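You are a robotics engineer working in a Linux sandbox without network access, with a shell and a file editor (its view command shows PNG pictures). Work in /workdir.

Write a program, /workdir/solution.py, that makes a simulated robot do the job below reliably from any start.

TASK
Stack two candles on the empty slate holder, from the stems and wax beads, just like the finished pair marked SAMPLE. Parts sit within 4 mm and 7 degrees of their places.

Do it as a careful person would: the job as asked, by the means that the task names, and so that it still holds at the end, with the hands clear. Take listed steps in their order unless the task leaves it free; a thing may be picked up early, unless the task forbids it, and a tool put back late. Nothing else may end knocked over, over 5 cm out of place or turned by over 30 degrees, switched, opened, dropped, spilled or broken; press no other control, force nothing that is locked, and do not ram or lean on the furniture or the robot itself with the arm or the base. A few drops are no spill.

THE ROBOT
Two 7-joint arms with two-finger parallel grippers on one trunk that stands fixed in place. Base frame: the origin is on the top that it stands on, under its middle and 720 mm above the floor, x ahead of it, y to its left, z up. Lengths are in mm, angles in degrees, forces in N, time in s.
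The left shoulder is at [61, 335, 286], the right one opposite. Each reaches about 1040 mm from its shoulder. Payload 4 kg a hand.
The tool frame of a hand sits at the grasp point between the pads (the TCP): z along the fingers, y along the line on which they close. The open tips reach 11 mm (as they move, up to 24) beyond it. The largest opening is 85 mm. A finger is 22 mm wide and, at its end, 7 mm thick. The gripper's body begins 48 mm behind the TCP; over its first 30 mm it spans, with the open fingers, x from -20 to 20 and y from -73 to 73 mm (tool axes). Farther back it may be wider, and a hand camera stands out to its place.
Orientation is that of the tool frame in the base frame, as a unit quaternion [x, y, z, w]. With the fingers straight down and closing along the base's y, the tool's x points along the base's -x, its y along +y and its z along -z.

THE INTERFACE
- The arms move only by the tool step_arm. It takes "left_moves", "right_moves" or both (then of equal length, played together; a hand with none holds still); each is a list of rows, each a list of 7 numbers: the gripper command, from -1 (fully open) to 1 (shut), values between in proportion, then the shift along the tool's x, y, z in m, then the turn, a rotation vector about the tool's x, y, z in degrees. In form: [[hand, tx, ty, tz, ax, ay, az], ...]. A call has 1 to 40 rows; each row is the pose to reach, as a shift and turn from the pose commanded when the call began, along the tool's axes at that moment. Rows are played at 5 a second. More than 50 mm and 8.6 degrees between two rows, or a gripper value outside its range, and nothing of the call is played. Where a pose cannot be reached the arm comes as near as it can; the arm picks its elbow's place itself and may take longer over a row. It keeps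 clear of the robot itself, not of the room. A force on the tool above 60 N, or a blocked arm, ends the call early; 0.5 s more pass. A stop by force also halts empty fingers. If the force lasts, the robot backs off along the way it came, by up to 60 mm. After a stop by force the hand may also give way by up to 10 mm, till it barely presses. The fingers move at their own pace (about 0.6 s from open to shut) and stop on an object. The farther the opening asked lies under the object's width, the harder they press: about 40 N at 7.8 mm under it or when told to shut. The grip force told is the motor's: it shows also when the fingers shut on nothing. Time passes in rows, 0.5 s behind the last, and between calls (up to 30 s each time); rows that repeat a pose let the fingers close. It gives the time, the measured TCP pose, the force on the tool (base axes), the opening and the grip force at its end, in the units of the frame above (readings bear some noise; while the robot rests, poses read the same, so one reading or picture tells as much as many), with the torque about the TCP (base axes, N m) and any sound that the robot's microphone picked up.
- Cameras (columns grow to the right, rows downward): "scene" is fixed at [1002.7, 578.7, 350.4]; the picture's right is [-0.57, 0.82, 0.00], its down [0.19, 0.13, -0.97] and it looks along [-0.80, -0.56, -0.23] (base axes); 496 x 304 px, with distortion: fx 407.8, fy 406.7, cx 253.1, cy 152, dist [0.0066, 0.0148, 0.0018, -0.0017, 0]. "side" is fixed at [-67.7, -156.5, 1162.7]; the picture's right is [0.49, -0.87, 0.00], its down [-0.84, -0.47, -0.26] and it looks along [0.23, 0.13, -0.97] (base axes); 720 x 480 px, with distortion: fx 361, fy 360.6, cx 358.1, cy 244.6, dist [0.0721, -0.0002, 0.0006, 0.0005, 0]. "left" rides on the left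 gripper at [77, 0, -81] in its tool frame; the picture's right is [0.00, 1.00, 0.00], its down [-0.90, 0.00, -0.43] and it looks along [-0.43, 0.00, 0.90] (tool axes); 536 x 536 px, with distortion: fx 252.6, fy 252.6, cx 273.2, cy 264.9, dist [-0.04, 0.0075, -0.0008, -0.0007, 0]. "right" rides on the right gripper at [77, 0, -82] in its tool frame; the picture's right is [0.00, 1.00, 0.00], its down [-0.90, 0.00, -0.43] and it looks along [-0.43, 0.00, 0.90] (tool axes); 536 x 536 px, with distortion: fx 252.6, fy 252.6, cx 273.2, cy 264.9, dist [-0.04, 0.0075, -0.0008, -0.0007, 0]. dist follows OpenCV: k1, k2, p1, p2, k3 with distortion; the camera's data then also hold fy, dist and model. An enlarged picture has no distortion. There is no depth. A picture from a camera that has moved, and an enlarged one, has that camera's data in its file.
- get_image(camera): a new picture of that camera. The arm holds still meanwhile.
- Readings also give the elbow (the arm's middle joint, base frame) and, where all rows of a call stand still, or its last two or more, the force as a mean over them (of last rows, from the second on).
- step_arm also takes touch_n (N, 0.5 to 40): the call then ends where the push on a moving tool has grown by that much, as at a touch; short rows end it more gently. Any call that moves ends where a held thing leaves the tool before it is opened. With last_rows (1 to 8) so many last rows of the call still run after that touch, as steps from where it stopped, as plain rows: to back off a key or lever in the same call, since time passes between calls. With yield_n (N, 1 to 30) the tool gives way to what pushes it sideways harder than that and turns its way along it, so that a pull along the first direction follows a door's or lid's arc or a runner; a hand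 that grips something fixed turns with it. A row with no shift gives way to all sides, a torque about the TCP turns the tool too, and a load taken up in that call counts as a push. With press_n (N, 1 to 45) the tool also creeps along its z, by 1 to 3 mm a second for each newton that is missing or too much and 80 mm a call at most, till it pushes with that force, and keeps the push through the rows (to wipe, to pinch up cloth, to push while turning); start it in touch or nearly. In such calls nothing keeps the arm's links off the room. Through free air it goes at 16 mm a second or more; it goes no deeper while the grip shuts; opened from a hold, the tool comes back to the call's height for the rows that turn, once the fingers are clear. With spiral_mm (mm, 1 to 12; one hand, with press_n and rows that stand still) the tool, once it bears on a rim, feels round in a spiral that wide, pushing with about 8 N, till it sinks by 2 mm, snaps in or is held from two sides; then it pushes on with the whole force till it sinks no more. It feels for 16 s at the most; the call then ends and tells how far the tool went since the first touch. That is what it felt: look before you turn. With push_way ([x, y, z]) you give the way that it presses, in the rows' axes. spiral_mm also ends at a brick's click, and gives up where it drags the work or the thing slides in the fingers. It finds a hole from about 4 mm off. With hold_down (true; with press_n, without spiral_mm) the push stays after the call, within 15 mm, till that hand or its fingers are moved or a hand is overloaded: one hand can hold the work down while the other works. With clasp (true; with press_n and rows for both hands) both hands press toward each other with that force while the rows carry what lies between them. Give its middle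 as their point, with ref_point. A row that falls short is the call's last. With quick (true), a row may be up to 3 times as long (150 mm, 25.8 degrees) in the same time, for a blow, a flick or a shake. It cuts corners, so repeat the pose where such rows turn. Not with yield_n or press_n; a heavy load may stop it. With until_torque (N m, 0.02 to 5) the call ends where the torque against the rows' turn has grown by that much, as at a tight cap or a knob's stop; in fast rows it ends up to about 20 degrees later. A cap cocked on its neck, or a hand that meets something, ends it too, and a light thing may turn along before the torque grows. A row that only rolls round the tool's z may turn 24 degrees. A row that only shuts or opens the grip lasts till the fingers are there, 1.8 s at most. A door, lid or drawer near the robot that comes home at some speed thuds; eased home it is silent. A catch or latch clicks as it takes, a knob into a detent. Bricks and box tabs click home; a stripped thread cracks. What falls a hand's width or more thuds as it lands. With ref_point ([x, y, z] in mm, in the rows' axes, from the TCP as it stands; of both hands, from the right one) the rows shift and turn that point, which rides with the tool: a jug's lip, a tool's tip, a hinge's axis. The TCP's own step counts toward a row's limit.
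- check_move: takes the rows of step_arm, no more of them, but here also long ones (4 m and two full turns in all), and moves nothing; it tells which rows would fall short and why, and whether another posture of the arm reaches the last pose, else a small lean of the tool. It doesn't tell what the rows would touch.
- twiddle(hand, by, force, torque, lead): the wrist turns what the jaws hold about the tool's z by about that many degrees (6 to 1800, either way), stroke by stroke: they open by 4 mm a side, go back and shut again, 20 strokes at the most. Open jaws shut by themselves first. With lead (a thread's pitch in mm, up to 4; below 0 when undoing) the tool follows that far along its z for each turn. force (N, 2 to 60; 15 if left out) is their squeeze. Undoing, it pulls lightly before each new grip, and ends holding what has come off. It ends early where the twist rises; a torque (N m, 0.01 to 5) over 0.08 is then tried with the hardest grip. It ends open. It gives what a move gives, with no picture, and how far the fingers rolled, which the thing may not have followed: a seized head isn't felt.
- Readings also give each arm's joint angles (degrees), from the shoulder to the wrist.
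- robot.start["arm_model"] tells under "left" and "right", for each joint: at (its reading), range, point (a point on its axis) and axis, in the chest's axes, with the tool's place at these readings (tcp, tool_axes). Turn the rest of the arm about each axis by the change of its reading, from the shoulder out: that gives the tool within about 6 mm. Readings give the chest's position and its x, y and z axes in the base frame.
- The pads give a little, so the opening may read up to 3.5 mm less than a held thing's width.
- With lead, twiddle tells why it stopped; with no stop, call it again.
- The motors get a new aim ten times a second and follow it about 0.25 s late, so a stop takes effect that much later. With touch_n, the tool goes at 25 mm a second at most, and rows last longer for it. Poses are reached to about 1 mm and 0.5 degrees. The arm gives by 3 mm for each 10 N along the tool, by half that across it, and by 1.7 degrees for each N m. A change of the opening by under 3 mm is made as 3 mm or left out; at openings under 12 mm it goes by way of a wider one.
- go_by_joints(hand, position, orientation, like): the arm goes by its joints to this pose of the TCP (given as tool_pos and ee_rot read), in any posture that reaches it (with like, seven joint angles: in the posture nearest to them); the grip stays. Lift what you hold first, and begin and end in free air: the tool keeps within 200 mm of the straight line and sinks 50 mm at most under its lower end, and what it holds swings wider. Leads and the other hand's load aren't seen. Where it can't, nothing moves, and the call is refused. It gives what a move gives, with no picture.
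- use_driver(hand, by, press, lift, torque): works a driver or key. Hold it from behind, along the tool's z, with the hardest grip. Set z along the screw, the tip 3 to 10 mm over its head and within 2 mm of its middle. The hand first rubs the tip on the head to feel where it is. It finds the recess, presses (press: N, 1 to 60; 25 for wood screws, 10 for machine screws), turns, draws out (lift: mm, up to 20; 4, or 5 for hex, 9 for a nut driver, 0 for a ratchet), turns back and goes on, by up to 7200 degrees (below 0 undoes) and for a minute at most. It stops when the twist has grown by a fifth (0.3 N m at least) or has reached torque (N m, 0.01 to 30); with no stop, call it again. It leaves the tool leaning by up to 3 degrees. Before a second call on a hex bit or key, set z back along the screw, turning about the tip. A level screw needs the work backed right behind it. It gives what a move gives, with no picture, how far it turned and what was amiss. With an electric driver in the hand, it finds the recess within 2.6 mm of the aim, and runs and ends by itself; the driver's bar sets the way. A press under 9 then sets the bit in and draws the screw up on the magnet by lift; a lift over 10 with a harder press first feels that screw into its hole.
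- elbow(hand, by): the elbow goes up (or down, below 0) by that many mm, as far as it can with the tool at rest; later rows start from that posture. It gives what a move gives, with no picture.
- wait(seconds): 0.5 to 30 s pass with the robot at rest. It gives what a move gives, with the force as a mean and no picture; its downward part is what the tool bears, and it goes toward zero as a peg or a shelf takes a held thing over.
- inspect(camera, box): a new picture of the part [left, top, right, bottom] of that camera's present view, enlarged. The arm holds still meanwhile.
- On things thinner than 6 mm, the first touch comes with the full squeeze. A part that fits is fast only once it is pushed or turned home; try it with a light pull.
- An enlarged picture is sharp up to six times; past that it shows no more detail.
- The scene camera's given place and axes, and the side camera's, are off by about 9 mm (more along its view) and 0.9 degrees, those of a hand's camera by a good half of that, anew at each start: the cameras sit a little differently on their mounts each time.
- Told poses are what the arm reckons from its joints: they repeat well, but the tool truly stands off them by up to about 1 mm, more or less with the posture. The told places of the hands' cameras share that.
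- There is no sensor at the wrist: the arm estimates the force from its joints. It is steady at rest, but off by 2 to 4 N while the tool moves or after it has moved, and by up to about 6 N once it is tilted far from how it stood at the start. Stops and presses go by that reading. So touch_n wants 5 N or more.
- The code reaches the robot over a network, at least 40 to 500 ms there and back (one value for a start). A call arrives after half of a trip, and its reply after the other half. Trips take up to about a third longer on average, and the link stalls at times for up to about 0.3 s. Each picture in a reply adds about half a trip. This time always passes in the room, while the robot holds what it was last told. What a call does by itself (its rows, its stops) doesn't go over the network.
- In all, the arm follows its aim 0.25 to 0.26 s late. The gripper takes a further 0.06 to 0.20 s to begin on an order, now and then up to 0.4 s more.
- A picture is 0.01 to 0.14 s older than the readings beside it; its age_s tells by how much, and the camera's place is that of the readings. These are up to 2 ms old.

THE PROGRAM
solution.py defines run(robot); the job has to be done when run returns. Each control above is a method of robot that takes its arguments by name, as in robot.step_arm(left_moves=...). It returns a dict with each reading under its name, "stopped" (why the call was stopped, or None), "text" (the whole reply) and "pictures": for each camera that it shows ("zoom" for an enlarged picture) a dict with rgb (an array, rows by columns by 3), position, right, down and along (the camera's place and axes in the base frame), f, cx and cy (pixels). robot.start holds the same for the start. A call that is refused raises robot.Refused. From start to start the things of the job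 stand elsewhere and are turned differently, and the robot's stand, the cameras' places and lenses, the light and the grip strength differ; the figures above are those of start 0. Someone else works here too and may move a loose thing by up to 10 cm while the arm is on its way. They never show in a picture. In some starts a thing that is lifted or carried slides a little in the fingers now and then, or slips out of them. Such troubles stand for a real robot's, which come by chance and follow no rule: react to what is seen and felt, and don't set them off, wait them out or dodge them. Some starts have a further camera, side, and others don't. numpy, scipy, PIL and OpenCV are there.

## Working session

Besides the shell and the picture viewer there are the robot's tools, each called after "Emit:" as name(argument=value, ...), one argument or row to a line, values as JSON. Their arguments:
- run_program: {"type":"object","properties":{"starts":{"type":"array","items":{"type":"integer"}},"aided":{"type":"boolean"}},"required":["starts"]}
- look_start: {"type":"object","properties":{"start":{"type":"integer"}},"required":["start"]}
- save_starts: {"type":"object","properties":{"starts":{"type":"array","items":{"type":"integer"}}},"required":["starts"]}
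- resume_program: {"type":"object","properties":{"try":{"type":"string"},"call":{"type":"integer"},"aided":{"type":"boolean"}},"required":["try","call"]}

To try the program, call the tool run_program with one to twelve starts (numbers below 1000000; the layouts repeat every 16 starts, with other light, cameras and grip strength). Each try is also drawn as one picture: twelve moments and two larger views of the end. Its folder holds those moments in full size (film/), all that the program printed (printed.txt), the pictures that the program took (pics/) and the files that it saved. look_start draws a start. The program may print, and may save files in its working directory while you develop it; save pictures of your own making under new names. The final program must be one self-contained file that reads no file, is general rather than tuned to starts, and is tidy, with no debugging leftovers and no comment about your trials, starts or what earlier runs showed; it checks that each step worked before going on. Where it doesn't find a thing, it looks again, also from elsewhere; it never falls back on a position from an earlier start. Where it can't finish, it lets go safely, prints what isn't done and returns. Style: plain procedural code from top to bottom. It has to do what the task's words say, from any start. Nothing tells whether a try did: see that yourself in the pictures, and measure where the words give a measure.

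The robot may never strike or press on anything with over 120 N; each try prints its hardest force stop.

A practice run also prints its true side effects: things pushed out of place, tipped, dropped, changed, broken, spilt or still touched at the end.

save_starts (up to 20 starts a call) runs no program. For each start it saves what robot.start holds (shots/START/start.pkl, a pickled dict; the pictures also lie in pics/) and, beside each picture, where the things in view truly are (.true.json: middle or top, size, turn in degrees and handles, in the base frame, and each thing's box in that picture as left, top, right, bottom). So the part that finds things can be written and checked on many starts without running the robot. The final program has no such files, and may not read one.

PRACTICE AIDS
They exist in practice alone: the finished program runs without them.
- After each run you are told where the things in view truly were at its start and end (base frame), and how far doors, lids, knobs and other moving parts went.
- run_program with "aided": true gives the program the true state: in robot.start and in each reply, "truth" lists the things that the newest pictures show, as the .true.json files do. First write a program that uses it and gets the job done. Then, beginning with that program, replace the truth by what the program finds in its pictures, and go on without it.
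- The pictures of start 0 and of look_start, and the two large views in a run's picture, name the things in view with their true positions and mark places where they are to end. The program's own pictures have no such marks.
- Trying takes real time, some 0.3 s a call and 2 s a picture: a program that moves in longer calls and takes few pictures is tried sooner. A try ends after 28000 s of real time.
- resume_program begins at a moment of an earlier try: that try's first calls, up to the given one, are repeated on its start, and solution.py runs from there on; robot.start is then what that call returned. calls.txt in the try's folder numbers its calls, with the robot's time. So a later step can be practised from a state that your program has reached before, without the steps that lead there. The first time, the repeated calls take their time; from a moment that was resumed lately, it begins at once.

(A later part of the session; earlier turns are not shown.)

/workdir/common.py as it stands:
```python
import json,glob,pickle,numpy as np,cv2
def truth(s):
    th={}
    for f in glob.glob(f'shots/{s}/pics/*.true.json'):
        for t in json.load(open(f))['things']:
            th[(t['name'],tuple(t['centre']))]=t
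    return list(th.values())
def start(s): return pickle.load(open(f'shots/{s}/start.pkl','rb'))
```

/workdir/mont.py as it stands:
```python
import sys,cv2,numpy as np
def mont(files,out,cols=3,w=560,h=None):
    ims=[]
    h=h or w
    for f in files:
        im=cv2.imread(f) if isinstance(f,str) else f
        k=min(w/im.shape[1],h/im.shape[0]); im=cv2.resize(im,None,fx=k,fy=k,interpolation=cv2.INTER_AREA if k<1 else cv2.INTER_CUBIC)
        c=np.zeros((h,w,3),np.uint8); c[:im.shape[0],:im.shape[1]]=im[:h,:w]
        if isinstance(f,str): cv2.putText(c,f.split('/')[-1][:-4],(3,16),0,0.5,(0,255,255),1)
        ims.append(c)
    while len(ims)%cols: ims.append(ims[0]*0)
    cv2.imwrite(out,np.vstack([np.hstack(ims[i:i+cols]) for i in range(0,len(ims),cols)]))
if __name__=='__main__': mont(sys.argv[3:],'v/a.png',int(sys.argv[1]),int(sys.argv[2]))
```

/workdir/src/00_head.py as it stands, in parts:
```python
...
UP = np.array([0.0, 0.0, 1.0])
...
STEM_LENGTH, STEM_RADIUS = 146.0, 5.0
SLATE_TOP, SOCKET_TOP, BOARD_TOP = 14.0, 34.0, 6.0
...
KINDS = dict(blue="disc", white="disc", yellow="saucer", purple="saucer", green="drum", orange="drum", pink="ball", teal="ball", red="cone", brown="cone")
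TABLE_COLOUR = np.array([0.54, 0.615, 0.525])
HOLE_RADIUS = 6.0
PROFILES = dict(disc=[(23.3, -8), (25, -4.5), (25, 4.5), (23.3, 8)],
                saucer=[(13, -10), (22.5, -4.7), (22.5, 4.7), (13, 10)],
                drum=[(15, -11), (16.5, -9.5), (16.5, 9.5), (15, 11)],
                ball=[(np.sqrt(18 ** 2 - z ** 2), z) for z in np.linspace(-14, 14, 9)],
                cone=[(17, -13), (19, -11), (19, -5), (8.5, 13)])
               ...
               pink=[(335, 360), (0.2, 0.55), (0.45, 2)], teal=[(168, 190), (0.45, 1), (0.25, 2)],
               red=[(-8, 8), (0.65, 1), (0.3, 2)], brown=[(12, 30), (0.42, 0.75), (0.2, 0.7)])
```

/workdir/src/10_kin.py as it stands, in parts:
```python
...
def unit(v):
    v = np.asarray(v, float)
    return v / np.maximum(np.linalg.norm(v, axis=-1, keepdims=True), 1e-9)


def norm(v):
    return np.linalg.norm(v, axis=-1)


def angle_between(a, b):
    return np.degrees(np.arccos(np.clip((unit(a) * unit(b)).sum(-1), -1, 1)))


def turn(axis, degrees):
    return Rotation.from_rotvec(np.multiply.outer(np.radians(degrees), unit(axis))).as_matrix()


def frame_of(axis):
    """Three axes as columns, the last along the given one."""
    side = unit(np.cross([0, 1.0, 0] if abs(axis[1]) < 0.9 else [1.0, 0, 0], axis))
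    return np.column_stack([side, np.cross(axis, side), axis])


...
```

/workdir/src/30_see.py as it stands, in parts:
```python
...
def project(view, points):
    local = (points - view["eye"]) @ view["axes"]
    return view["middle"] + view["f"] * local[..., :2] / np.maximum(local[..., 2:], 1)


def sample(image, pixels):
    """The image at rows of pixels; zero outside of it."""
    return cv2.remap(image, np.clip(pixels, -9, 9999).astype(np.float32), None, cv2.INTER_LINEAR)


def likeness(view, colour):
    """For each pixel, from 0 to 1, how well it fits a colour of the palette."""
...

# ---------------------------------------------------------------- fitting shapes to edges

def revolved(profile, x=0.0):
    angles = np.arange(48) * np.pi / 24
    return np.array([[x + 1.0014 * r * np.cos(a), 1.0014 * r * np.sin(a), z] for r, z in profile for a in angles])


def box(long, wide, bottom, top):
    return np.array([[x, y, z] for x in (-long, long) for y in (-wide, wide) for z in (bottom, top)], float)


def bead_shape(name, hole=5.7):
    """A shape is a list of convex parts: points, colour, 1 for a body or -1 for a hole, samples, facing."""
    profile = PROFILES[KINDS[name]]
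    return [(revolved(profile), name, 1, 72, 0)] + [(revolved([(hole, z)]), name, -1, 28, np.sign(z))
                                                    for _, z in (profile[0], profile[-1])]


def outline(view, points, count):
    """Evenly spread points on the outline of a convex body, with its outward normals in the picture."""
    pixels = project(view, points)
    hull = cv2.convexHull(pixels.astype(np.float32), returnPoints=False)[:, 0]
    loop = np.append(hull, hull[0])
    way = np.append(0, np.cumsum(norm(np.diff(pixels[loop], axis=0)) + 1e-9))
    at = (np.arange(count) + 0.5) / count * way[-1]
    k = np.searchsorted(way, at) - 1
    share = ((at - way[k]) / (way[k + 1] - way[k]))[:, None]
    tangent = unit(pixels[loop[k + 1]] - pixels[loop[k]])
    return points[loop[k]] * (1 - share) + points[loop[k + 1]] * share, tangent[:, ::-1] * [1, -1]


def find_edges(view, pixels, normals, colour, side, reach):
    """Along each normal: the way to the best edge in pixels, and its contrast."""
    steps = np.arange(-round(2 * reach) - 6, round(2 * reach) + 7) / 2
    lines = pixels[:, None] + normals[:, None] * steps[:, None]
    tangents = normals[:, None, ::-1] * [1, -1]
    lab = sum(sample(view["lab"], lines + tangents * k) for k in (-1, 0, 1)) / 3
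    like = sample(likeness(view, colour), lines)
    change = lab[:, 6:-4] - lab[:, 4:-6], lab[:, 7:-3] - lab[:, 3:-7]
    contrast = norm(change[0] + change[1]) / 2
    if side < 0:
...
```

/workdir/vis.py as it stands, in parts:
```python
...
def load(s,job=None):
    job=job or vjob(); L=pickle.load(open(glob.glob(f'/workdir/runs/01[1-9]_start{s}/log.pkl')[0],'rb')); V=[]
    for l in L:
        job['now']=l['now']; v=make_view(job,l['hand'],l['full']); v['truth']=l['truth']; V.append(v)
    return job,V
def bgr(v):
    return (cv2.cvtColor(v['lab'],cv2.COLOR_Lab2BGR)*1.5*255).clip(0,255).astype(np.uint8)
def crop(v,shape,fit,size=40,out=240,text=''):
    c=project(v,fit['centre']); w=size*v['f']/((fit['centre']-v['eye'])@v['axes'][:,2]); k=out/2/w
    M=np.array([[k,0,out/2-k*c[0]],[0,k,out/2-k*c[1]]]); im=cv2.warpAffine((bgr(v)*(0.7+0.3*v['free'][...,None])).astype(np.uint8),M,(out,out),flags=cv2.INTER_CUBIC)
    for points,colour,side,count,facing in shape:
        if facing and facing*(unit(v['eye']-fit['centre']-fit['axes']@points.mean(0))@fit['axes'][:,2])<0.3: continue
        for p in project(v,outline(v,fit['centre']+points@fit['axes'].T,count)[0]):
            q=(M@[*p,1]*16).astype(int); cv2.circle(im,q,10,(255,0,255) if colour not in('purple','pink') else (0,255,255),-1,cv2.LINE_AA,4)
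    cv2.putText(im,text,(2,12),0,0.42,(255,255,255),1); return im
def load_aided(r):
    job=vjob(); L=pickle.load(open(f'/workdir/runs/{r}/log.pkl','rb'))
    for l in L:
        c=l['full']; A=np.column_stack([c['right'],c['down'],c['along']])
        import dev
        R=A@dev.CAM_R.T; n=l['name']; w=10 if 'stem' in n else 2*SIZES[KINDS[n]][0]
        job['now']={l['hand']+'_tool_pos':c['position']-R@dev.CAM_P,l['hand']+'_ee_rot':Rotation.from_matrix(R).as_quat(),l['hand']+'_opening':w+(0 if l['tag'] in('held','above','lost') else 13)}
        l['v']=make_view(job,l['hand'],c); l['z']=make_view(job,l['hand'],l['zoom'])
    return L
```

View /workdir/v/a.png

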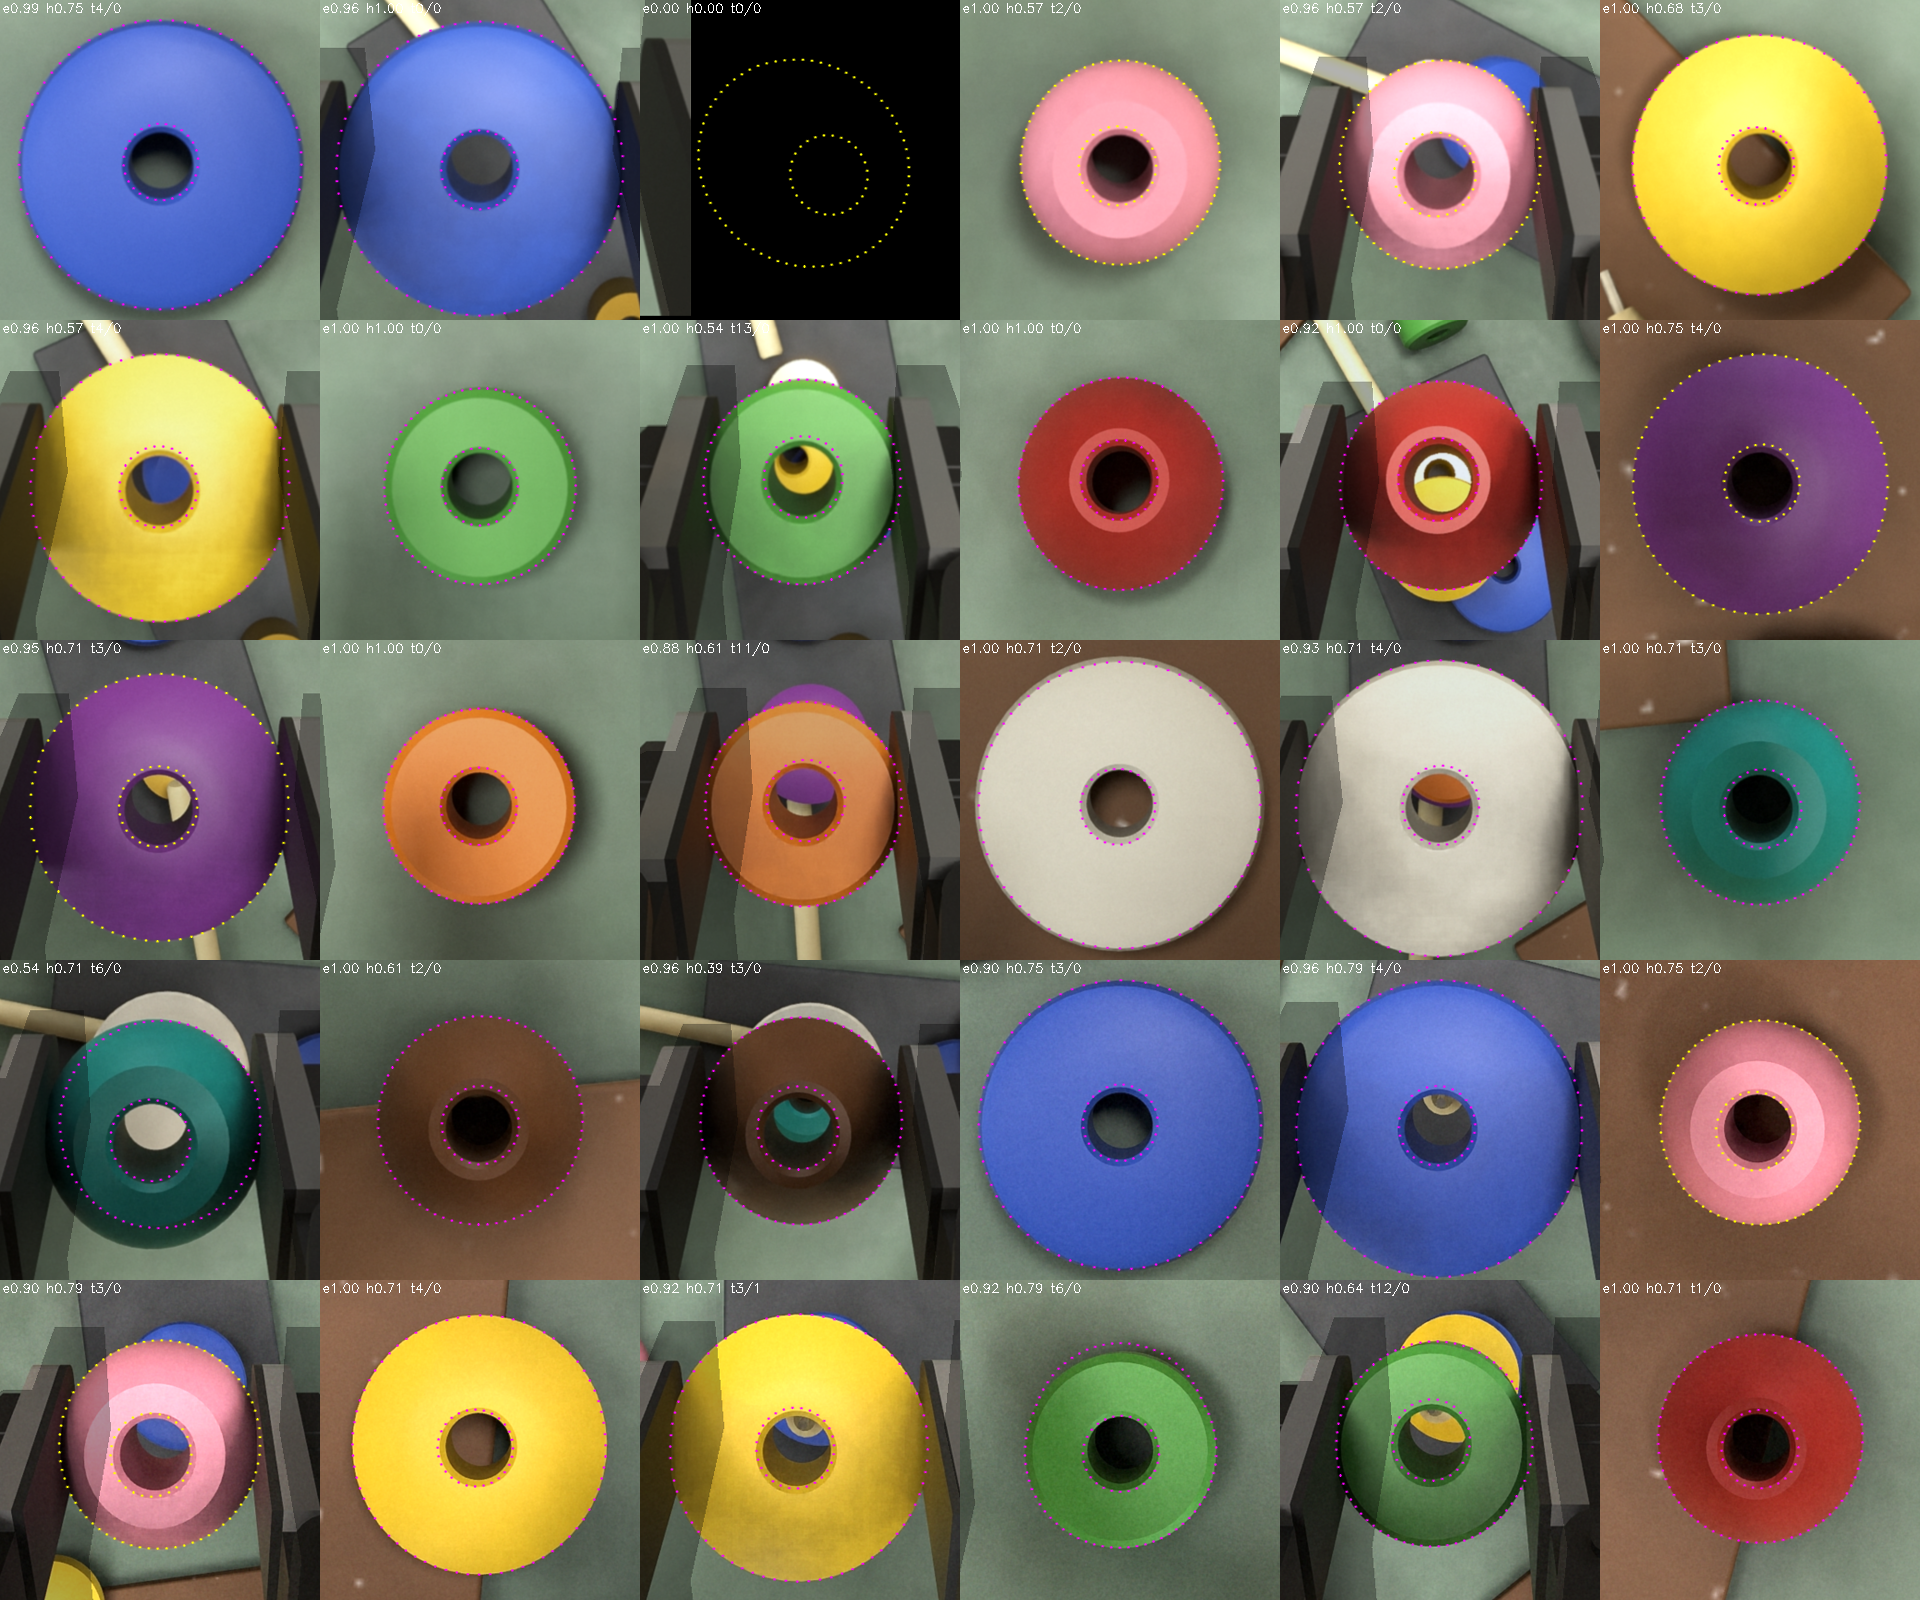

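```bash
cd /workdir; python - <<'E'
s=open('src/30_see.py').read()
a=s.index('# ---------------------------------------------------------------- fitting shapes')
s=s[:a]+'''# ---------------------------------------------------------------- fitting shapes to edges

def ring(radius, z, count=48, x=0.0):
    """Points and tangents of a level circle."""
    angles = np.arange(count) * 2 * np.pi / count
    cos, sin, zero = np.cos(angles), np.sin(angles), np.zeros(count)
    return np.column_stack([x + radius * cos, radius * sin, zero + z, -sin, cos, zero])


def revolved(profile):
    return np.vstack([ring(1.0014 * radius, z)[:, :3] for radius, z in profile])


def box(long, wide, bottom, top):
    return np.array([[x, y, z] for x in (-long, long) for y in (-wide, wide) for z in (bottom, top)], float)


def outline(points, eye, count):
    """Evenly spread points and tangents on the outline of a convex body, as seen from the eye."""
    local = (points - eye) @ frame_of(unit(eye - points.mean(0)))
    flat = local[:, :2] / np.maximum(-local[:, 2:], 1) * 1000
    hull = cv2.convexHull(flat.astype(np.float32), returnPoints=False)[:, 0]
    loop = np.append(hull, hull[0])
    way = np.append(0, np.cumsum(norm(np.diff(flat[loop], axis=0)) + 1e-9))
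    at = (np.arange(count) + 0.5) / count * way[-1]
    k = np.searchsorted(way, at) - 1
    along = points[loop[k + 1]] - points[loop[k]]
    return np.hstack([points[loop[k]] + along * ((at - way[k]) / (way[k + 1] - way[k]))[:, None], unit(along)])


def contours(thing, eye, fine):
    """The edges that a thing shows to an eye in its own frame, in groups: points with tangents, and colour if an outline."""
    if thing["kind"] == "board":
        return [(outline(box(*BOARD, 0, BOARD_TOP), eye, 120), "board")]
    if thing["kind"] == "holder":
        groups = [(outline(box(SLATE[0] - 0.3, SLATE[1] - 0.3, 1, SLATE_TOP - 1), eye, 110), "slate")]
        for x, parts in zip((-SOCKET_X, SOCKET_X), thing["stacks"]):
            radii = [SOCKET_RADIUS, 6.0][:max(2 - len(parts), 0)]
            groups += [(np.vstack([ring(radius, SOCKET_TOP, 24, x) for radius in radii]), None)] if radii else []
        return groups
    if thing["kind"] == "stem":
        body = [(STEM_RADIUS, thing["hidden"] - STEM_LENGTH / 2)] + STEM_TIP
        groups = [(outline(revolved(body), eye, 90), "cream")]
        return groups + [(np.vstack([ring(*STEM_TIP[-1], 16), ring(1.0, STEM_LENGTH / 2, 10)]), None)] * fine
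    profile, up = PROFILES[thing["kind"]], np.sign(eye[2])
    groups = [(outline(revolved(profile), eye, 72), thing["name"])]
    radius, z = profile[-1 if up > 0 else 0]
    if abs(eye[2] - z) > 0.3 * norm(eye) and not fine:
        groups.append((ring(BORE, z, 28), None))
    elif abs(eye[2] - z) > 0.3 * norm(eye):
        face = [ring(BORE + 0.9, z, 28), ring(BORE, z - 0.9 * up, 28)] + [ring(radius, z, 36)] * (thing["kind"] != "saucer")
        far = ring(BORE, 0.9 * up - z, 40)
        crossing = far[:, :2] + (eye[:2] - far[:, :2]) * 2 * (z - 0.9 * up) / (eye[2] - far[0, 2])
        far = far[norm(crossing) < BORE - 0.5]
        groups += [(np.vstack(face), None)] + [(far, None)] * (len(far) > 8)
    return groups


def find_edges(view, pixels, normals, free, colour, reach):
    """Along each normal: the way in pixels to the edge that best agrees with the others, and its contrast."""
    half = round(3.5 * reach) + 4
    steps = np.arange(-half - 5, half + 6) / 2
    lines = pixels[:, None] + normals[:, None] * steps[:, None]
    lab = sum(sample(view["lab"], lines + normals[:, None, ::-1] * [k, -k]) for k in (-1, 0, 1)) / 3
    contrast = norm(lab[:, 6:-4] - lab[:, 4:-6] + lab[:, 7:-3] - lab[:, 3:-7]) / 2
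    peak = (contrast >= np.roll(contrast, 1, 1)) & (contrast > np.roll(contrast, -1, 1))
    worth = (peak * contrast ** 2 / (contrast ** 2 + 6) * (1 + contrast / 60) * free[:, None]).astype(np.float32)
    if colour:
        like = sample(likeness(view, colour), lines)
        worth *= 0.4 + np.maximum(like[:, :-10] - like[:, 10:], 0)
    grid = np.linspace(-1, 1, 11)
    shifts = np.stack(np.meshgrid(grid, grid, [-0.3, -0.15, 0, 0.15, 0.3]), -1).reshape(-1, 3)
    expected = 2 * reach * (shifts[:, :2] @ normals.T + shifts[:, 2:]) + half
    blur, rows = max(0.35 * reach, 1.2), np.arange(len(pixels))
    spread = cv2.GaussianBlur(worth, (0, 1), blur)
    votes = spread[rows, expected.round().astype(int)].sum(1) * (1 - 0.12 * (shifts ** 2 @ [1, 1, 8]))
    near = worth * np.exp(-((np.arange(2 * half + 1) - expected[votes.argmax(), :, None]) / (2 * blur)) ** 2)
    k = near[:, 1:-1].argmax(1) + 1
    before, top, after = (contrast[rows, k + i] for i in (-1, 0, 1))
    way = (k - half + np.clip(0.5 * (after - before) / np.maximum(2 * top - before - after, 1e-6), -0.5, 0.5)) / 2
    return way, top * (near[rows, k] > 0.01)


def fit(views, thing, freedom, reach, pivot=0.0):
    """The thing, moved till its contours lie on edges, with the share of them that do.

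    Freedom is how far it may be off along x, y, z (mm) and about them (degrees); reach is how far edges are sought (mm)."""
    thing, moved, freedom = dict(thing), np.zeros(8), np.array([*freedom, 0.4, 0.8])
    for span in np.append(np.geomspace(reach, 0.4, 6), 0.4):
        centre, axes = thing["centre"], thing["axes"]
        hinge, rows, found = centre + axes[:, 2] * pivot, [], ([], [])
        for view in views:
            scale = view["f"] / max((centre - view["eye"]) @ view["axes"][:, 2], 40)
            width = np.clip(span * scale, 1.6, 30)
            for edge, colour in contours(thing, (view["eye"] - centre) @ axes, scale > 2.6):
                at, inner = centre + edge[:, :3] @ axes.T, int(colour is None)
                pixels, local = project(view, at), (at - view["eye"]) @ view["axes"]
                normals = unit(project(view, at + 0.1 * edge[:, 3:] @ axes.T) - pixels)[:, ::-1] * [-1, 1]
                free = sample(view["free"], pixels[None])[0] > 0.99
                way, contrast = find_edges(view, pixels + normals * (moved * freedom)[6 + inner], normals, free, colour, width)
                pull = np.column_stack([normals, -(normals * local[:, :2]).sum(1) / local[:, 2]]) @ view["axes"].T
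                pull *= view["f"] / local[:, 2:]
                bleed = np.tile(np.eye(2)[inner], (len(at), 1))
                change = np.column_stack([pull, np.radians(np.cross(at - hinge, pull)), bleed, way]) / width
                rows.append(np.column_stack([change, np.clip((contrast - 0.5) / 2, 0, 1)]))
                found[inner].append(np.where(free, (contrast > 1.2) & (abs(way) < max(0.9, 0.25 * scale)), np.nan))
        rows, step = np.vstack(rows), np.zeros(8)
        J, way = rows[:, :8] * freedom, rows[:, 8]
        for spread in (2.0, 1.0, 0.6, 0.4, 0.4):
            weight = 4 * rows[:, 9] / (1 + ((way - J @ step) / spread) ** 2) ** 2
            step = np.linalg.solve((J.T * weight) @ J + np.eye(8), (J.T * weight) @ way - moved)
        moved += step
        spin = Rotation.from_rotvec((step * freedom)[3:6], degrees=True).as_matrix()
        thing.update(centre=hinge + spin @ (centre - hinge) + (step * freedom)[:3], axes=spin @ axes)
    outer, inner = (np.concatenate(flags + [[]]) for flags in found)
    shares = [np.nansum(flags) / max(np.isfinite(flags).sum(), 0.5 * len(flags), 1) for flags in (outer, inner)]
    return dict(thing, seen=np.isfinite(outer).mean(), outer=shares[0], inner=shares[1], bleed=(moved*freedom)[6:])
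'''
open('src/30_see.py','w').write(s)
s=open('src/00_head.py').read().replace('HOLE_RADIUS = 6.0','BORE = 5.6\nSTEM_TIP = [(5, 56), (2.8, 65)]\nSLATE, BOARD = (100, 42.5), (117.5, 77.5)\nSOCKET_X, SOCKET_RADIUS = 55.0, 15.0')
open('src/00_head.py','w').write(s)
s=open('vis.py').read()
a=s.index('def crop'); b=s.index('def load_aided')
s=s[:a]+'''def bead(n,c,axis=UP): return dict(name=n,kind=KINDS[n],centre=np.array(c,float),axes=frame_of(axis))
def tilt(f): return float(angle_between(f['axes'][:,2],UP))
def crop(v,fits,size=40,out=240,text='',at=None):
    fits=fits if isinstance(fits,list) else [fits]; at=fits[0]['centre'] if at is None else at
    c=project(v,at); w=size*v['f']/((at-v['eye'])@v['axes'][:,2]); k=out/2/w
    M=np.array([[k,0,out/2-k*c[0]],[0,k,out/2-k*c[1]]]); im=cv2.warpAffine((bgr(v)*(0.8+0.2*v['free'][...,None])).astype(np.uint8),M,(out,out),flags=cv2.INTER_CUBIC)
    for f in fits:
      for e,colour in contours(f,(v['eye']-f['centre'])@f['axes'],v['f']/((f['centre']-v['eye'])@v['axes'][:,2])>2.6):
        for p in project(v,f['centre']+e[:,:3]@f['axes'].T):
            q=(M@[*p,1]*16).astype(int); cv2.circle(im,q,9,(255,0,255) if f['name'] not in('purple','pink') else (0,255,255),-1,cv2.LINE_AA,4)
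    cv2.putText(im,text,(2,12),0,0.42,(255,255,255),1); return im
'''+s[b:]
open('vis.py','w').write(s)
E
cat > t4.py <<'E'
exec(open('vis.py').read())
ims=[]
for r in ('009_start0','010_start4'):
  L=load_aided(r)
  for l in L:
    n=l['name']
    if 'stem' in n or l['tag'] not in('hover','above'): continue
    t=[t for t in l['truth'] if t['name'].startswith(n)][0]; t0=time.time()
    f0=fit([l['v']],bead(n,t['centre']),[30,30,10,12,12,0],10)
    f=fit([l['z']],f0,[30,30,10,12,12,0],2)
    A=l['v']['axes']
    print(n,l['tag'],l['hand'],'full',(f0['centre']-t['centre'])@A,'zoom',(f['centre']-t['centre'])@A,'tilt %.1f %.1f %d'%(tilt(f0),tilt(f),t['tilt']),f0['bleed'],f['bleed'],round(time.time()-t0,2))
    ims.append(crop(l['z'],f,size=29,out=320,text='e%.2f h%.2f t%d/%d'%(f['outer'],f['inner'],tilt(f),t['tilt'])))
mont(ims[:30],'v/a.png',6,320)
E
python t4.py
```

```text
blue hover left full [-3.33  1.96 -2.28] zoom [-3.09  1.83 -3.46] tilt 3.0 0.8 0 [ 0.07 -0.8 ] [-0.03  0.84] 0.06
blue above left full [-2.81  2.29 -3.97] zoom [-2.68  2.14 -4.9 ] tilt 1.2 0.5 0 [ 0.03 -0.3 ] [-0.28  0.87] 0.05
pink hover left full [-9.66  0.31 -0.84] zoom [-9.66  0.31 -0.84] tilt 1.2 1.2 0 [0.01 0.  ] [0. 0.] 0.05
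pink hover left full [-3.01  1.09 -4.27] zoom [-2.88  1.19 -5.08] tilt 0.4 0.1 0 [ 0.08 -0.39] [0.04 0.09] 0.05
pink above left full [-3.4   1.03 -4.93] zoom [-3.19  1.22 -5.05] tilt 1.0 0.3 0 [ 0.03 -0.23] [0.06 0.2 ] 0.05
yellow hover left full [-2.98  1.31 -5.4 ] zoom [-2.77  1.67 -4.78] tilt 1.3 0.3 0 [ 0.09 -0.63] [-0.05  0.54] 0.05
yellow above left full [-3.2   1.92 -4.19] zoom [-2.94  2.15 -3.97] tilt 0.5 0.3 0 [ 0.04 -0.39] [-0.02  0.76] 0.05
green hover left full [-3.59  1.18 -3.64] zoom [-3.17  1.54 -4.86] tilt 0.4 0.4 0 [ 0.05 -0.03] [-0.01  0.09] 0.05
green above left full [-3.79  2.03 -5.26] zoom [-3.49  1.98 -5.34] tilt 2.7 0.6 0 [ 0.05 -0.28] [0.19 0.42] 0.05
red hover right full [-6.24  1.43 -0.75] zoom [-6.    1.18 -2.27] tilt 0.7 0.6 0 [ 0.05 -0.49] [0.1  0.12] 0.05
red above right full [-4.66  2.1  -1.48] zoom [-4.7   1.83 -2.27] tilt 3.0 0.6 0 [ 0.21 -2.06] [0.19 0.15] 0.06
purple hover right full [-5.79  1.16 -1.3 ] zoom [-5.54  1.47 -1.31] tilt 2.4 0.7 0 [0.01 0.12] [-0.06  0.66] 0.05
purple above right full [-5.19  2.1  -1.73] zoom [-5.01  2.36 -1.84] tilt 1.2 0.7 0 [ 0.01 -0.09] [-0.03  0.93] 0.05
orange hover right full [-6.11  2.07 -2.42] zoom [-5.53  2.83 -1.91] tilt 0.9 3.8 0 [ 0.05 -0.28] [0.22 0.32] 0.05
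orange above right full [-5.42  1.06 -1.81] zoom [-5.37  1.36 -1.74] tilt 1.2 0.8 0 [ 0.03 -0.22] [0.17 0.5 ] 0.05
white hover right full [-6.38  1.65 -0.03] zoom [-6.    2.84  3.4 ] tilt 1.6 0.6 0 [ 0.   -0.13] [-0.14  1.15] 0.05
white above right full [-5.73  1.52 -1.19] zoom [-5.58  1.54 -1.74] tilt 1.7 1.1 0 [ 0.   -0.07] [-0.34  0.92] 0.05
teal hover right full [-5.59  1.53 -0.28] zoom [-5.33  1.69 -1.1 ] tilt 1.2 0.7 0 [ 0.01 -0.02] [0.13 0.42] 0.05
teal above right full [-5.14  3.42  9.33] zoom [-4.33  3.85  9.78] tilt 8.0 7.1 0 [-0.21  1.41] [-0.14  1.26] 0.05
brown hover right full [-6.14  0.8  -1.24] zoom [-5.83  0.84 -2.68] tilt 2.1 0.8 0 [-0.    0.21] [0.04 0.11] 0.05
brown above right full [-5.3   1.44 -1.83] zoom [-5.06  1.32 -2.53] tilt 1.4 1.0 0 [ 0.02 -0.1 ] [ 0.05 -0.  ] 0.05
blue hover left full [-5.97  3.5   2.79] zoom [-5.59  3.49  1.62] tilt 1.7 0.9 0 [-0.03  0.06] [-0.03  0.86] 0.05
blue above left full [-6.66  3.69  2.46] zoom [-6.39  3.49  1.36] tilt 1.1 0.7 0 [-0.01 -0.02] [-0.29  0.96] 0.05
pink hover left full [-5.88  2.56  0.8 ] zoom [-5.62  2.81  0.84] tilt 0.1 0.6 0 [-0.02 -0.  ] [0.22 0.38] 0.05
pink above left full [-6.61  3.14  1.28] zoom [-6.5   3.2   1.04] tilt 26.2 28.7 0 [-0.04  0.21] [-0.01  0.05] 0.04
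yellow hover left full [-5.59  3.59  0.78] zoom [-5.36  3.86  1.27] tilt 1.5 0.6 0 [-0.02  0.02] [-0.07  0.8 ] 0.04
yellow above left full [-6.87  3.7   1.34] zoom [-6.72  3.82  1.15] tilt 0.1 0.8 1 [-0.01 -0.  ] [-0.05  0.95] 0.04
green hover left full [-7.05  3.92  1.38] zoom [-7.11  4.24  1.37] tilt 3.5 4.9 0 [-0.03  0.02] [0.22 0.29] 0.05
green above left full [-6.23  2.79  0.24] zoom [-6.1   3.07  0.61] tilt 0.5 0.6 0 [ 0.02 -0.19] [0.22 0.52] 0.05
red hover left full [-6.8   3.13  1.26] zoom [-6.66  3.3   0.59] tilt 0.7 0.4 0 [-0.02  0.07] [0.09 0.1 ] 0.04
```

View /workdir/v/a.png

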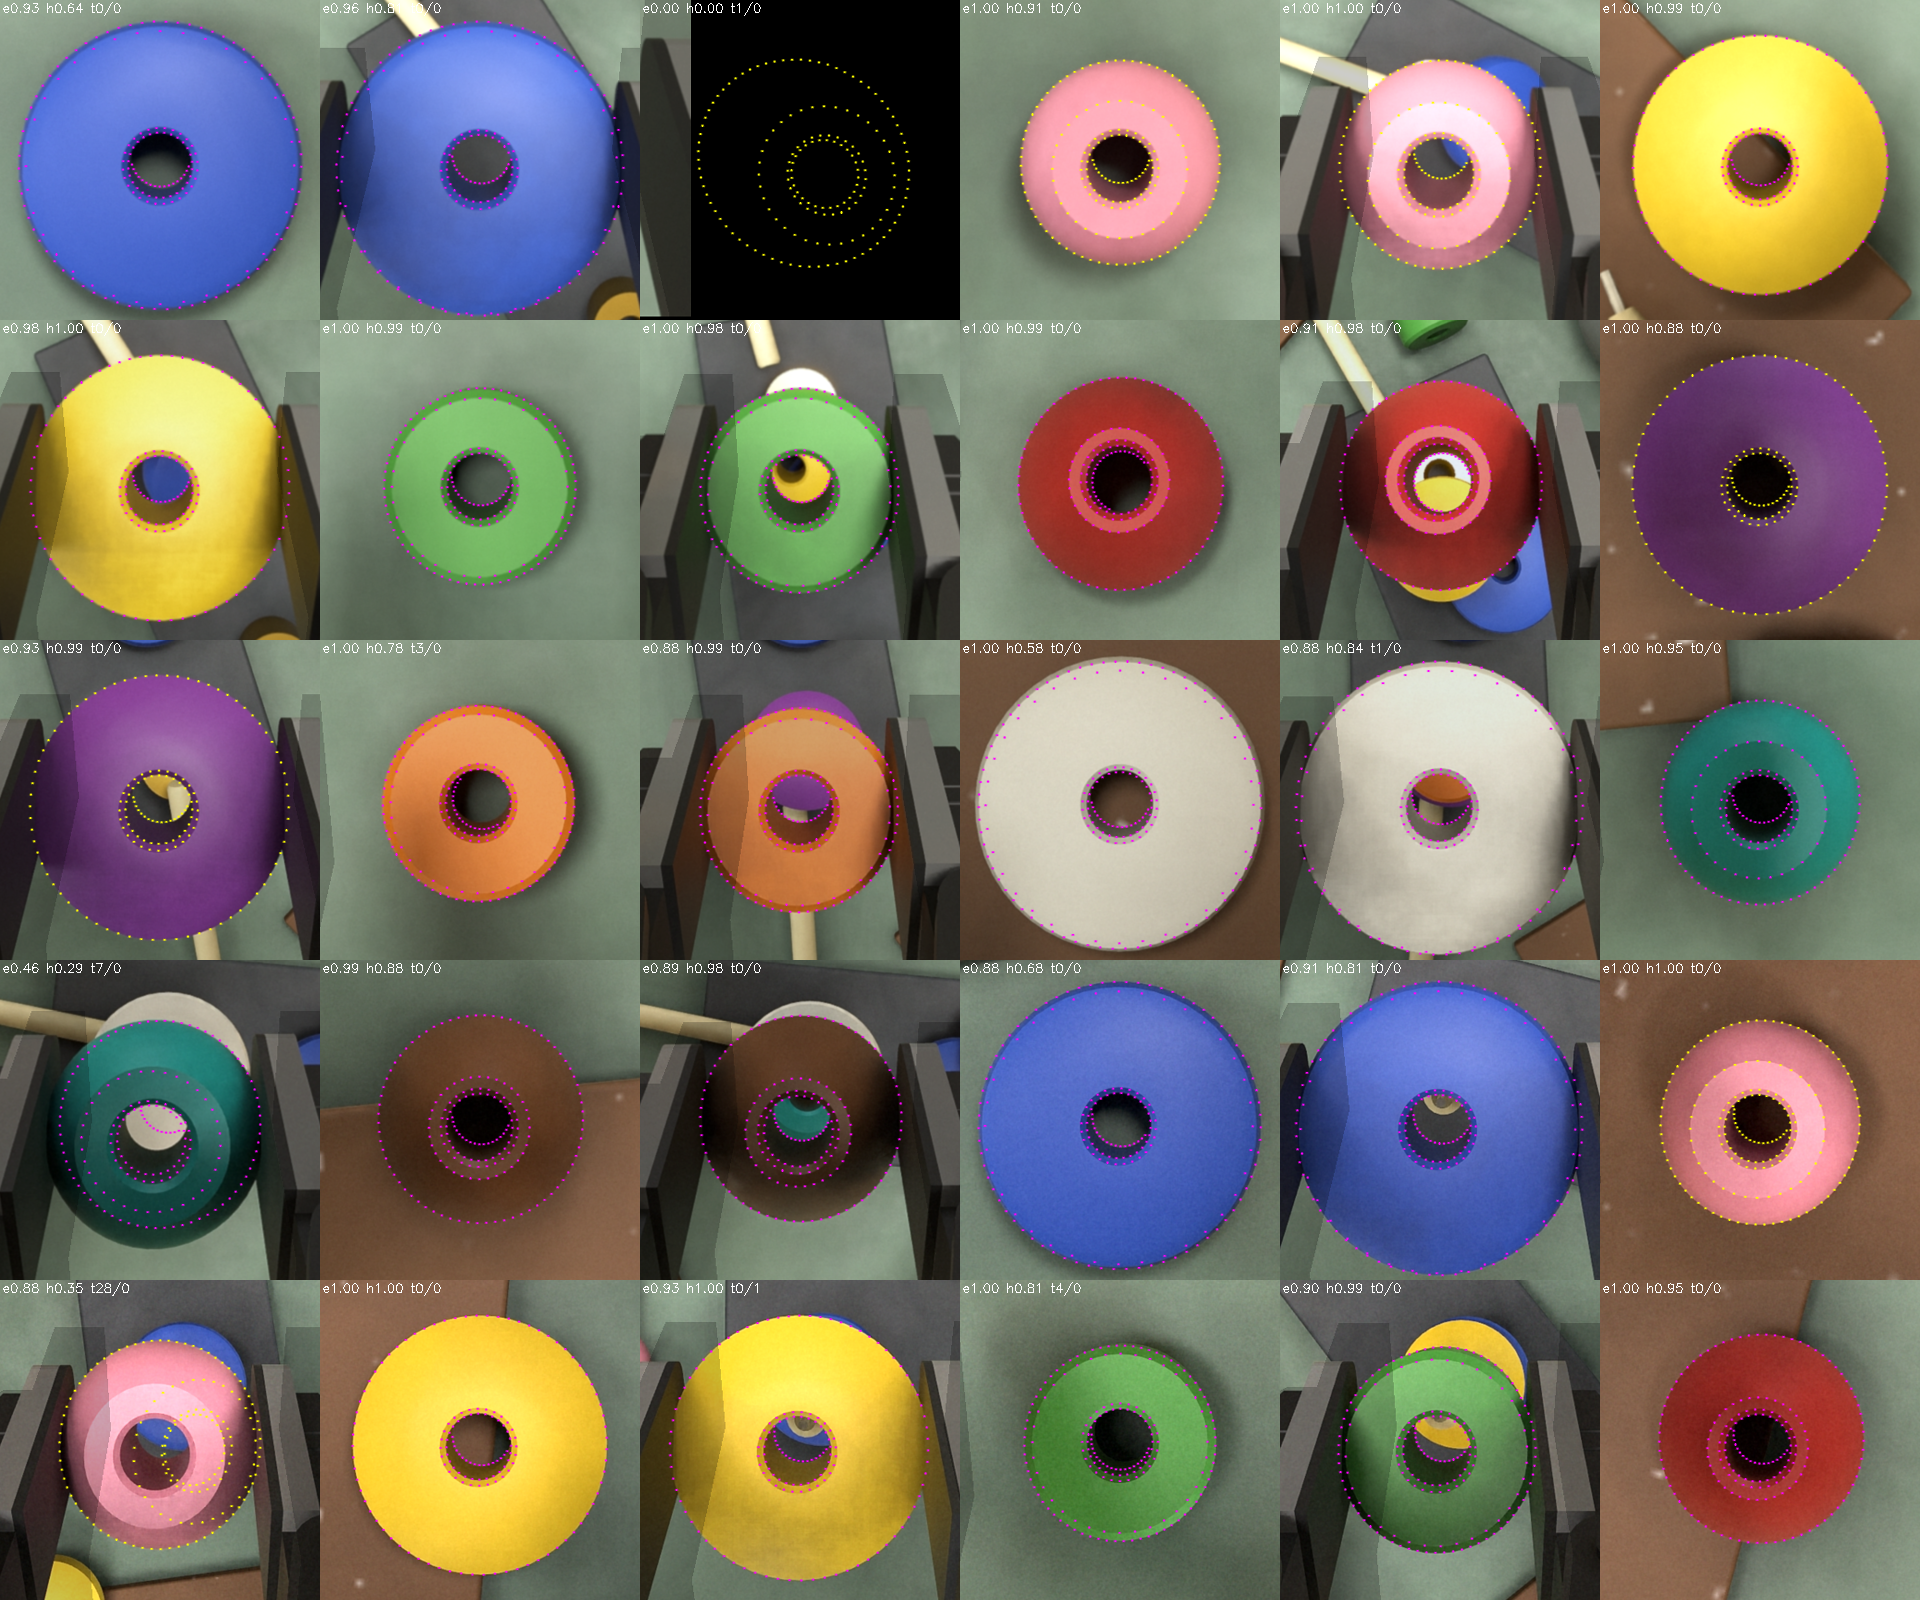

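```bash
cd /workdir; cat > t5.py <<'E'
exec(open('vis.py').read())
from collections import defaultdict
from scipy.signal import find_peaks
P=defaultdict(list); rs=np.arange(4,28,0.05)
for r in ('009_start0','010_start4'):
  for l in load_aided(r):
    n=l['name']
    if 'stem' in n or l['tag'] not in('hover','above'): continue
    t=[t for t in l['truth'] if t['name'].startswith(n)][0]
    f=fit([l['v']],bead(n,t['centre']),[30,30,10,0,0,0],10); f=fit([l['z']],f,[30,30,10,1,1,0],2)
    if f['outer']<0.8 or f['inner']<0.55: continue
    z=PROFILES[f['kind']][-1][1]; a=np.radians(np.r_[60:120:3,240:300:3])
    d=np.outer(np.cos(a),l['z']['axes'][:,0])+np.outer(np.sin(a),l['z']['axes'][:,1]); d[:,2]=0; d=unit(d)
    X=f['centre']+UP*z+d[:,None]*rs[:,None]; lab=sample(l['z']['lab'],project(l['z'],X))
    c=norm(lab[:,2:]-lab[:,:-2]); c=np.median(c[:20],0)+np.median(c[20:],0); k=find_peaks(c,prominence=0.4,distance=6)[0]
    print(n,l['tag'],[(round(rs[i+1],2).item(),round(c[i].item(),1)) for i in k])
E
python t5.py
```

```text
blue hover [(5.55, 11.9), (6.65, 4.7), (24.05, 8.8), (24.85, 7.2)]
blue above [(5.55, 9.4), (6.65, 6.7), (23.5, 8.4), (24.85, 6.0)]
pink hover [(5.55, 15.2), (6.65, 5.0), (11.35, 3.4), (15.65, 4.5), (18.05, 5.3)]
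pink above [(5.7, 9.1), (6.65, 7.1), (11.3, 4.6), (14.4, 5.4), (18.15, 7.1)]
yellow hover [(5.55, 19.5), (6.65, 5.7), (21.3, 9.7), (22.45, 10.5)]
yellow above [(5.6, 20.5), (6.65, 6.4), (20.6, 11.2), (22.4, 10.3)]
green hover [(5.55, 11.3), (6.65, 5.8), (15.0, 4.6), (16.45, 6.7)]
green above [(5.6, 9.7), (6.7, 7.7), (15.05, 5.5), (16.05, 7.6), (16.7, 9.2)]
red hover [(4.55, 3.1), (5.6, 14.1), (6.65, 8.1), (8.5, 7.7), (17.0, 6.9), (17.45, 6.6)]
red above [(5.5, 12.3), (6.6, 11.7), (8.5, 12.1), (16.0, 6.6), (16.8, 8.5), (18.2, 3.4)]
purple hover [(5.65, 10.4), (6.65, 3.4), (21.35, 6.5), (22.4, 6.7)]
purple above [(5.7, 18.5), (6.6, 6.6), (20.65, 8.5), (22.35, 7.6)]
orange hover [(5.6, 17.5), (6.7, 7.4), (15.0, 5.6), (16.3, 11.3)]
orange above [(5.6, 14.5), (6.65, 7.8), (15.05, 5.1), (16.1, 8.7), (16.75, 10.5), (19.45, 1.6)]
white hover [(5.55, 8.2), (5.95, 12.7), (6.9, 3.8), (24.25, 6.8), (24.7, 8.7), (25.7, 5.9)]
white above [(5.55, 13.5), (6.65, 7.7), (23.6, 8.4), (24.8, 9.6)]
teal hover [(5.65, 11.0), (6.65, 3.4), (11.3, 2.8), (15.6, 2.1), (18.15, 2.5)]
teal above [(5.75, 10.7), (6.7, 6.4), (11.25, 3.2), (14.45, 5.7), (18.15, 6.4), (22.05, 1.0)]
brown hover [(5.5, 6.5), (6.65, 4.3), (8.45, 3.2), (15.65, 1.1), (18.9, 3.0)]
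brown above [(5.3, 3.8), (5.9, 3.2), (6.7, 4.9), (8.35, 1.5), (13.75, 5.9), (18.85, 9.0), (20.8, 1.7), (21.15, 1.2)]
blue hover [(5.65, 15.1), (6.65, 6.1), (23.95, 9.9), (24.9, 8.4)]
blue above [(5.7, 12.3), (6.7, 8.9), (23.6, 9.4), (24.9, 6.8)]
pink hover [(5.65, 19.0), (6.7, 8.2), (11.35, 5.1), (15.7, 7.7), (18.15, 4.8)]
pink above [(5.5, 13.8), (5.8, 11.3), (6.65, 8.8), (11.35, 6.7), (14.4, 5.9), (18.25, 9.6), (19.75, 3.0), (23.5, 1.1)]
yellow hover [(5.6, 34.2), (6.65, 6.5), (21.3, 13.9), (22.45, 13.8)]
yellow above [(5.65, 21.1), (6.55, 8.1), (6.85, 3.3), (20.5, 9.3), (22.4, 20.9)]
green hover [(5.7, 18.7), (6.7, 7.6), (15.05, 7.5), (16.3, 9.0), (23.75, 1.1)]
green above [(5.5, 7.1), (5.8, 7.8), (6.7, 11.7), (15.05, 6.4), (16.05, 11.2), (16.65, 6.2), (17.2, 6.8), (23.1, 1.1), (26.2, 1.1)]
red hover [(5.7, 11.5), (6.65, 4.5), (8.45, 3.0), (15.6, 4.9), (19.25, 4.8), (24.55, 1.0)]
```

```bash
cd /workdir; sed -i 's/BORE = 5.6/BORE = 5.65/; s/disc=\[(23.3, -8), (25, -4.5), (25, 4.5), (23.3, 8)\]/disc=[(24, -8), (25, -4.5), (25, 4.5), (24, 8)]/' src/00_head.py; sed -i 's/ring(BORE + 0.9, z, 28), ring(BORE, z - 0.9 \* up, 28)/ring(BORE + 1, z, 28), ring(BORE, z - up, 28)/; s/ring(BORE, 0.9 \* up - z, 40)/ring(BORE, up - z, 40)/; s/2 \* (z - 0.9 \* up)/2 * (z - up)/' src/30_see.py
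python - <<'E'
s=open('/workdir/src/00_head.py').read()
s=s.replace("brown=[(12, 30), (0.42, 0.75), (0.2, 0.7)])","brown=[(12, 30), (0.42, 0.75), (0.2, 0.7)],\n               board=[(12, 30), (0.35, 0.6), (0.3, 0.8)], slate=[(0, 360), (0, 0.15), (0.2, 0.55)],\n               cream=[(38, 56), (0.2, 0.5), (0.5, 2)])")
open('/workdir/src/00_head.py','w').write(s)
E
cat > t6.py <<'E'
exec(open('vis.py').read())
from collections import defaultdict
D=defaultdict(list)
def inside(v,pts,er=3):
    m=np.zeros(v['free'].shape,np.uint8); cv2.fillConvexPoly(m,cv2.convexHull(project(v,pts).round().astype(np.int32)),1); return cv2.erode(m,np.ones((er,er)))>0
for s in range(16,24):
  job,V=load(s)
  for v in V:
    for t in v['truth']:
        n=t['name'].split()[0]; c=np.array(t['centre'],float)
        if n in KINDS:
            f=fit([v],bead(n,c),[30,30,3,12,12,0],9)
            if f['seen']>0.95 and f['outer']>0.85 and f['inner']>0.7:
                m=inside(v,f['centre']+revolved(PROFILES[f['kind']])@f['axes'].T,4)&~inside(v,f['centre']+ring(8,PROFILES[f['kind']][-1][1])[:,:3]@f['axes'].T,1)
                D[n].append(v['hsv'][m])
        elif n=='wax' and angle_between(v['eye']-c,UP)>15:
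            f=fit([v],dict(name='s',kind='stem',hidden=24,centre=c,axes=np.eye(3)),[30,30,2,1,1,0],9)
            if f['seen']>0.95 and f['outer']>0.8: D['cream'].append(v['hsv'][inside(v,f['centre']+revolved([(5,-45),(5,50)]),4)])
        elif n=='slate':
            f=fit([v],dict(name='h',kind='holder',stacks=[[],[]],centre=c*[1,1,0],axes=turn(UP,t['yaw'])),[30,30,2,0,0,5],9)
            if f['seen']>0.95 and f['outer']>0.8: D['slate'].append(v['hsv'][inside(v,f['centre']+box(30,38,13,14)@f['axes'].T,4)])
        elif 'board' in t['name']:
            f=fit([v],dict(name='b',kind='board',centre=c*[1,1,0],axes=turn(UP,t['yaw'])),[30,30,2,0,0,5],9)
            if f['seen']>0.95 and f['outer']>0.7: D['board'].append(v['hsv'][inside(v,f['centre']+box(100,65,5,6)@f['axes'].T,4)][::20])
for n,d in D.items():
    a=np.vstack(d); 
    if n in('red','pink'): a[:,0]=(a[:,0]+180)%360-180
    med=np.array([np.median(x,0) for x in d if len(x)])
    if n in('red','pink'): med[:,0]=(med[:,0]+180)%360-180
    q=[3,15,50,85,97]
    print('%-7s'%n,len(d),'H',np.percentile(a[:,0],q).round(),'S',np.percentile(a[:,1],q),'V',np.percentile(a[:,2],q),'| med range',np.percentile(med,[2,98],0).T.round(2).tolist())
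E
python t6.py
```

```text
Traceback (most recent call last):
  File "/workdir/t6.py", line 17, in <module>
    f=fit([v],dict(name='s',kind='stem',hidden=24,centre=c,axes=np.eye(3)),[30,30,2,1,1,0],9)
  File "/workdir/src/30_see.py", line 159, in fit
    for edge, colour in contours(thing, (view["eye"] - centre) @ axes, scale > 2.6):
                        ~~~~~~~~^^^^^^^^^^^^^^^^^^^^^^^^^^^^^^^^^^^^^^^^^^^^^^^^^^^
  File "/workdir/src/30_see.py", line 108, in contours
    return groups + [(np.vstack([ring(*STEM_TIP[-1], 16), ring(1.0, STEM_LENGTH / 2, 10)]), None)] * fine
                    ~~~~~~~~~~~~~~~~~~~~~~~~~~~~~~~~~~~~~~~~~~~~~~~~~~~~~~~~~~~~~~~~~~~~~~~~~~~~~~~^~~~~~
TypeError: can't multiply sequence by non-int of type 'numpy.bool'
```

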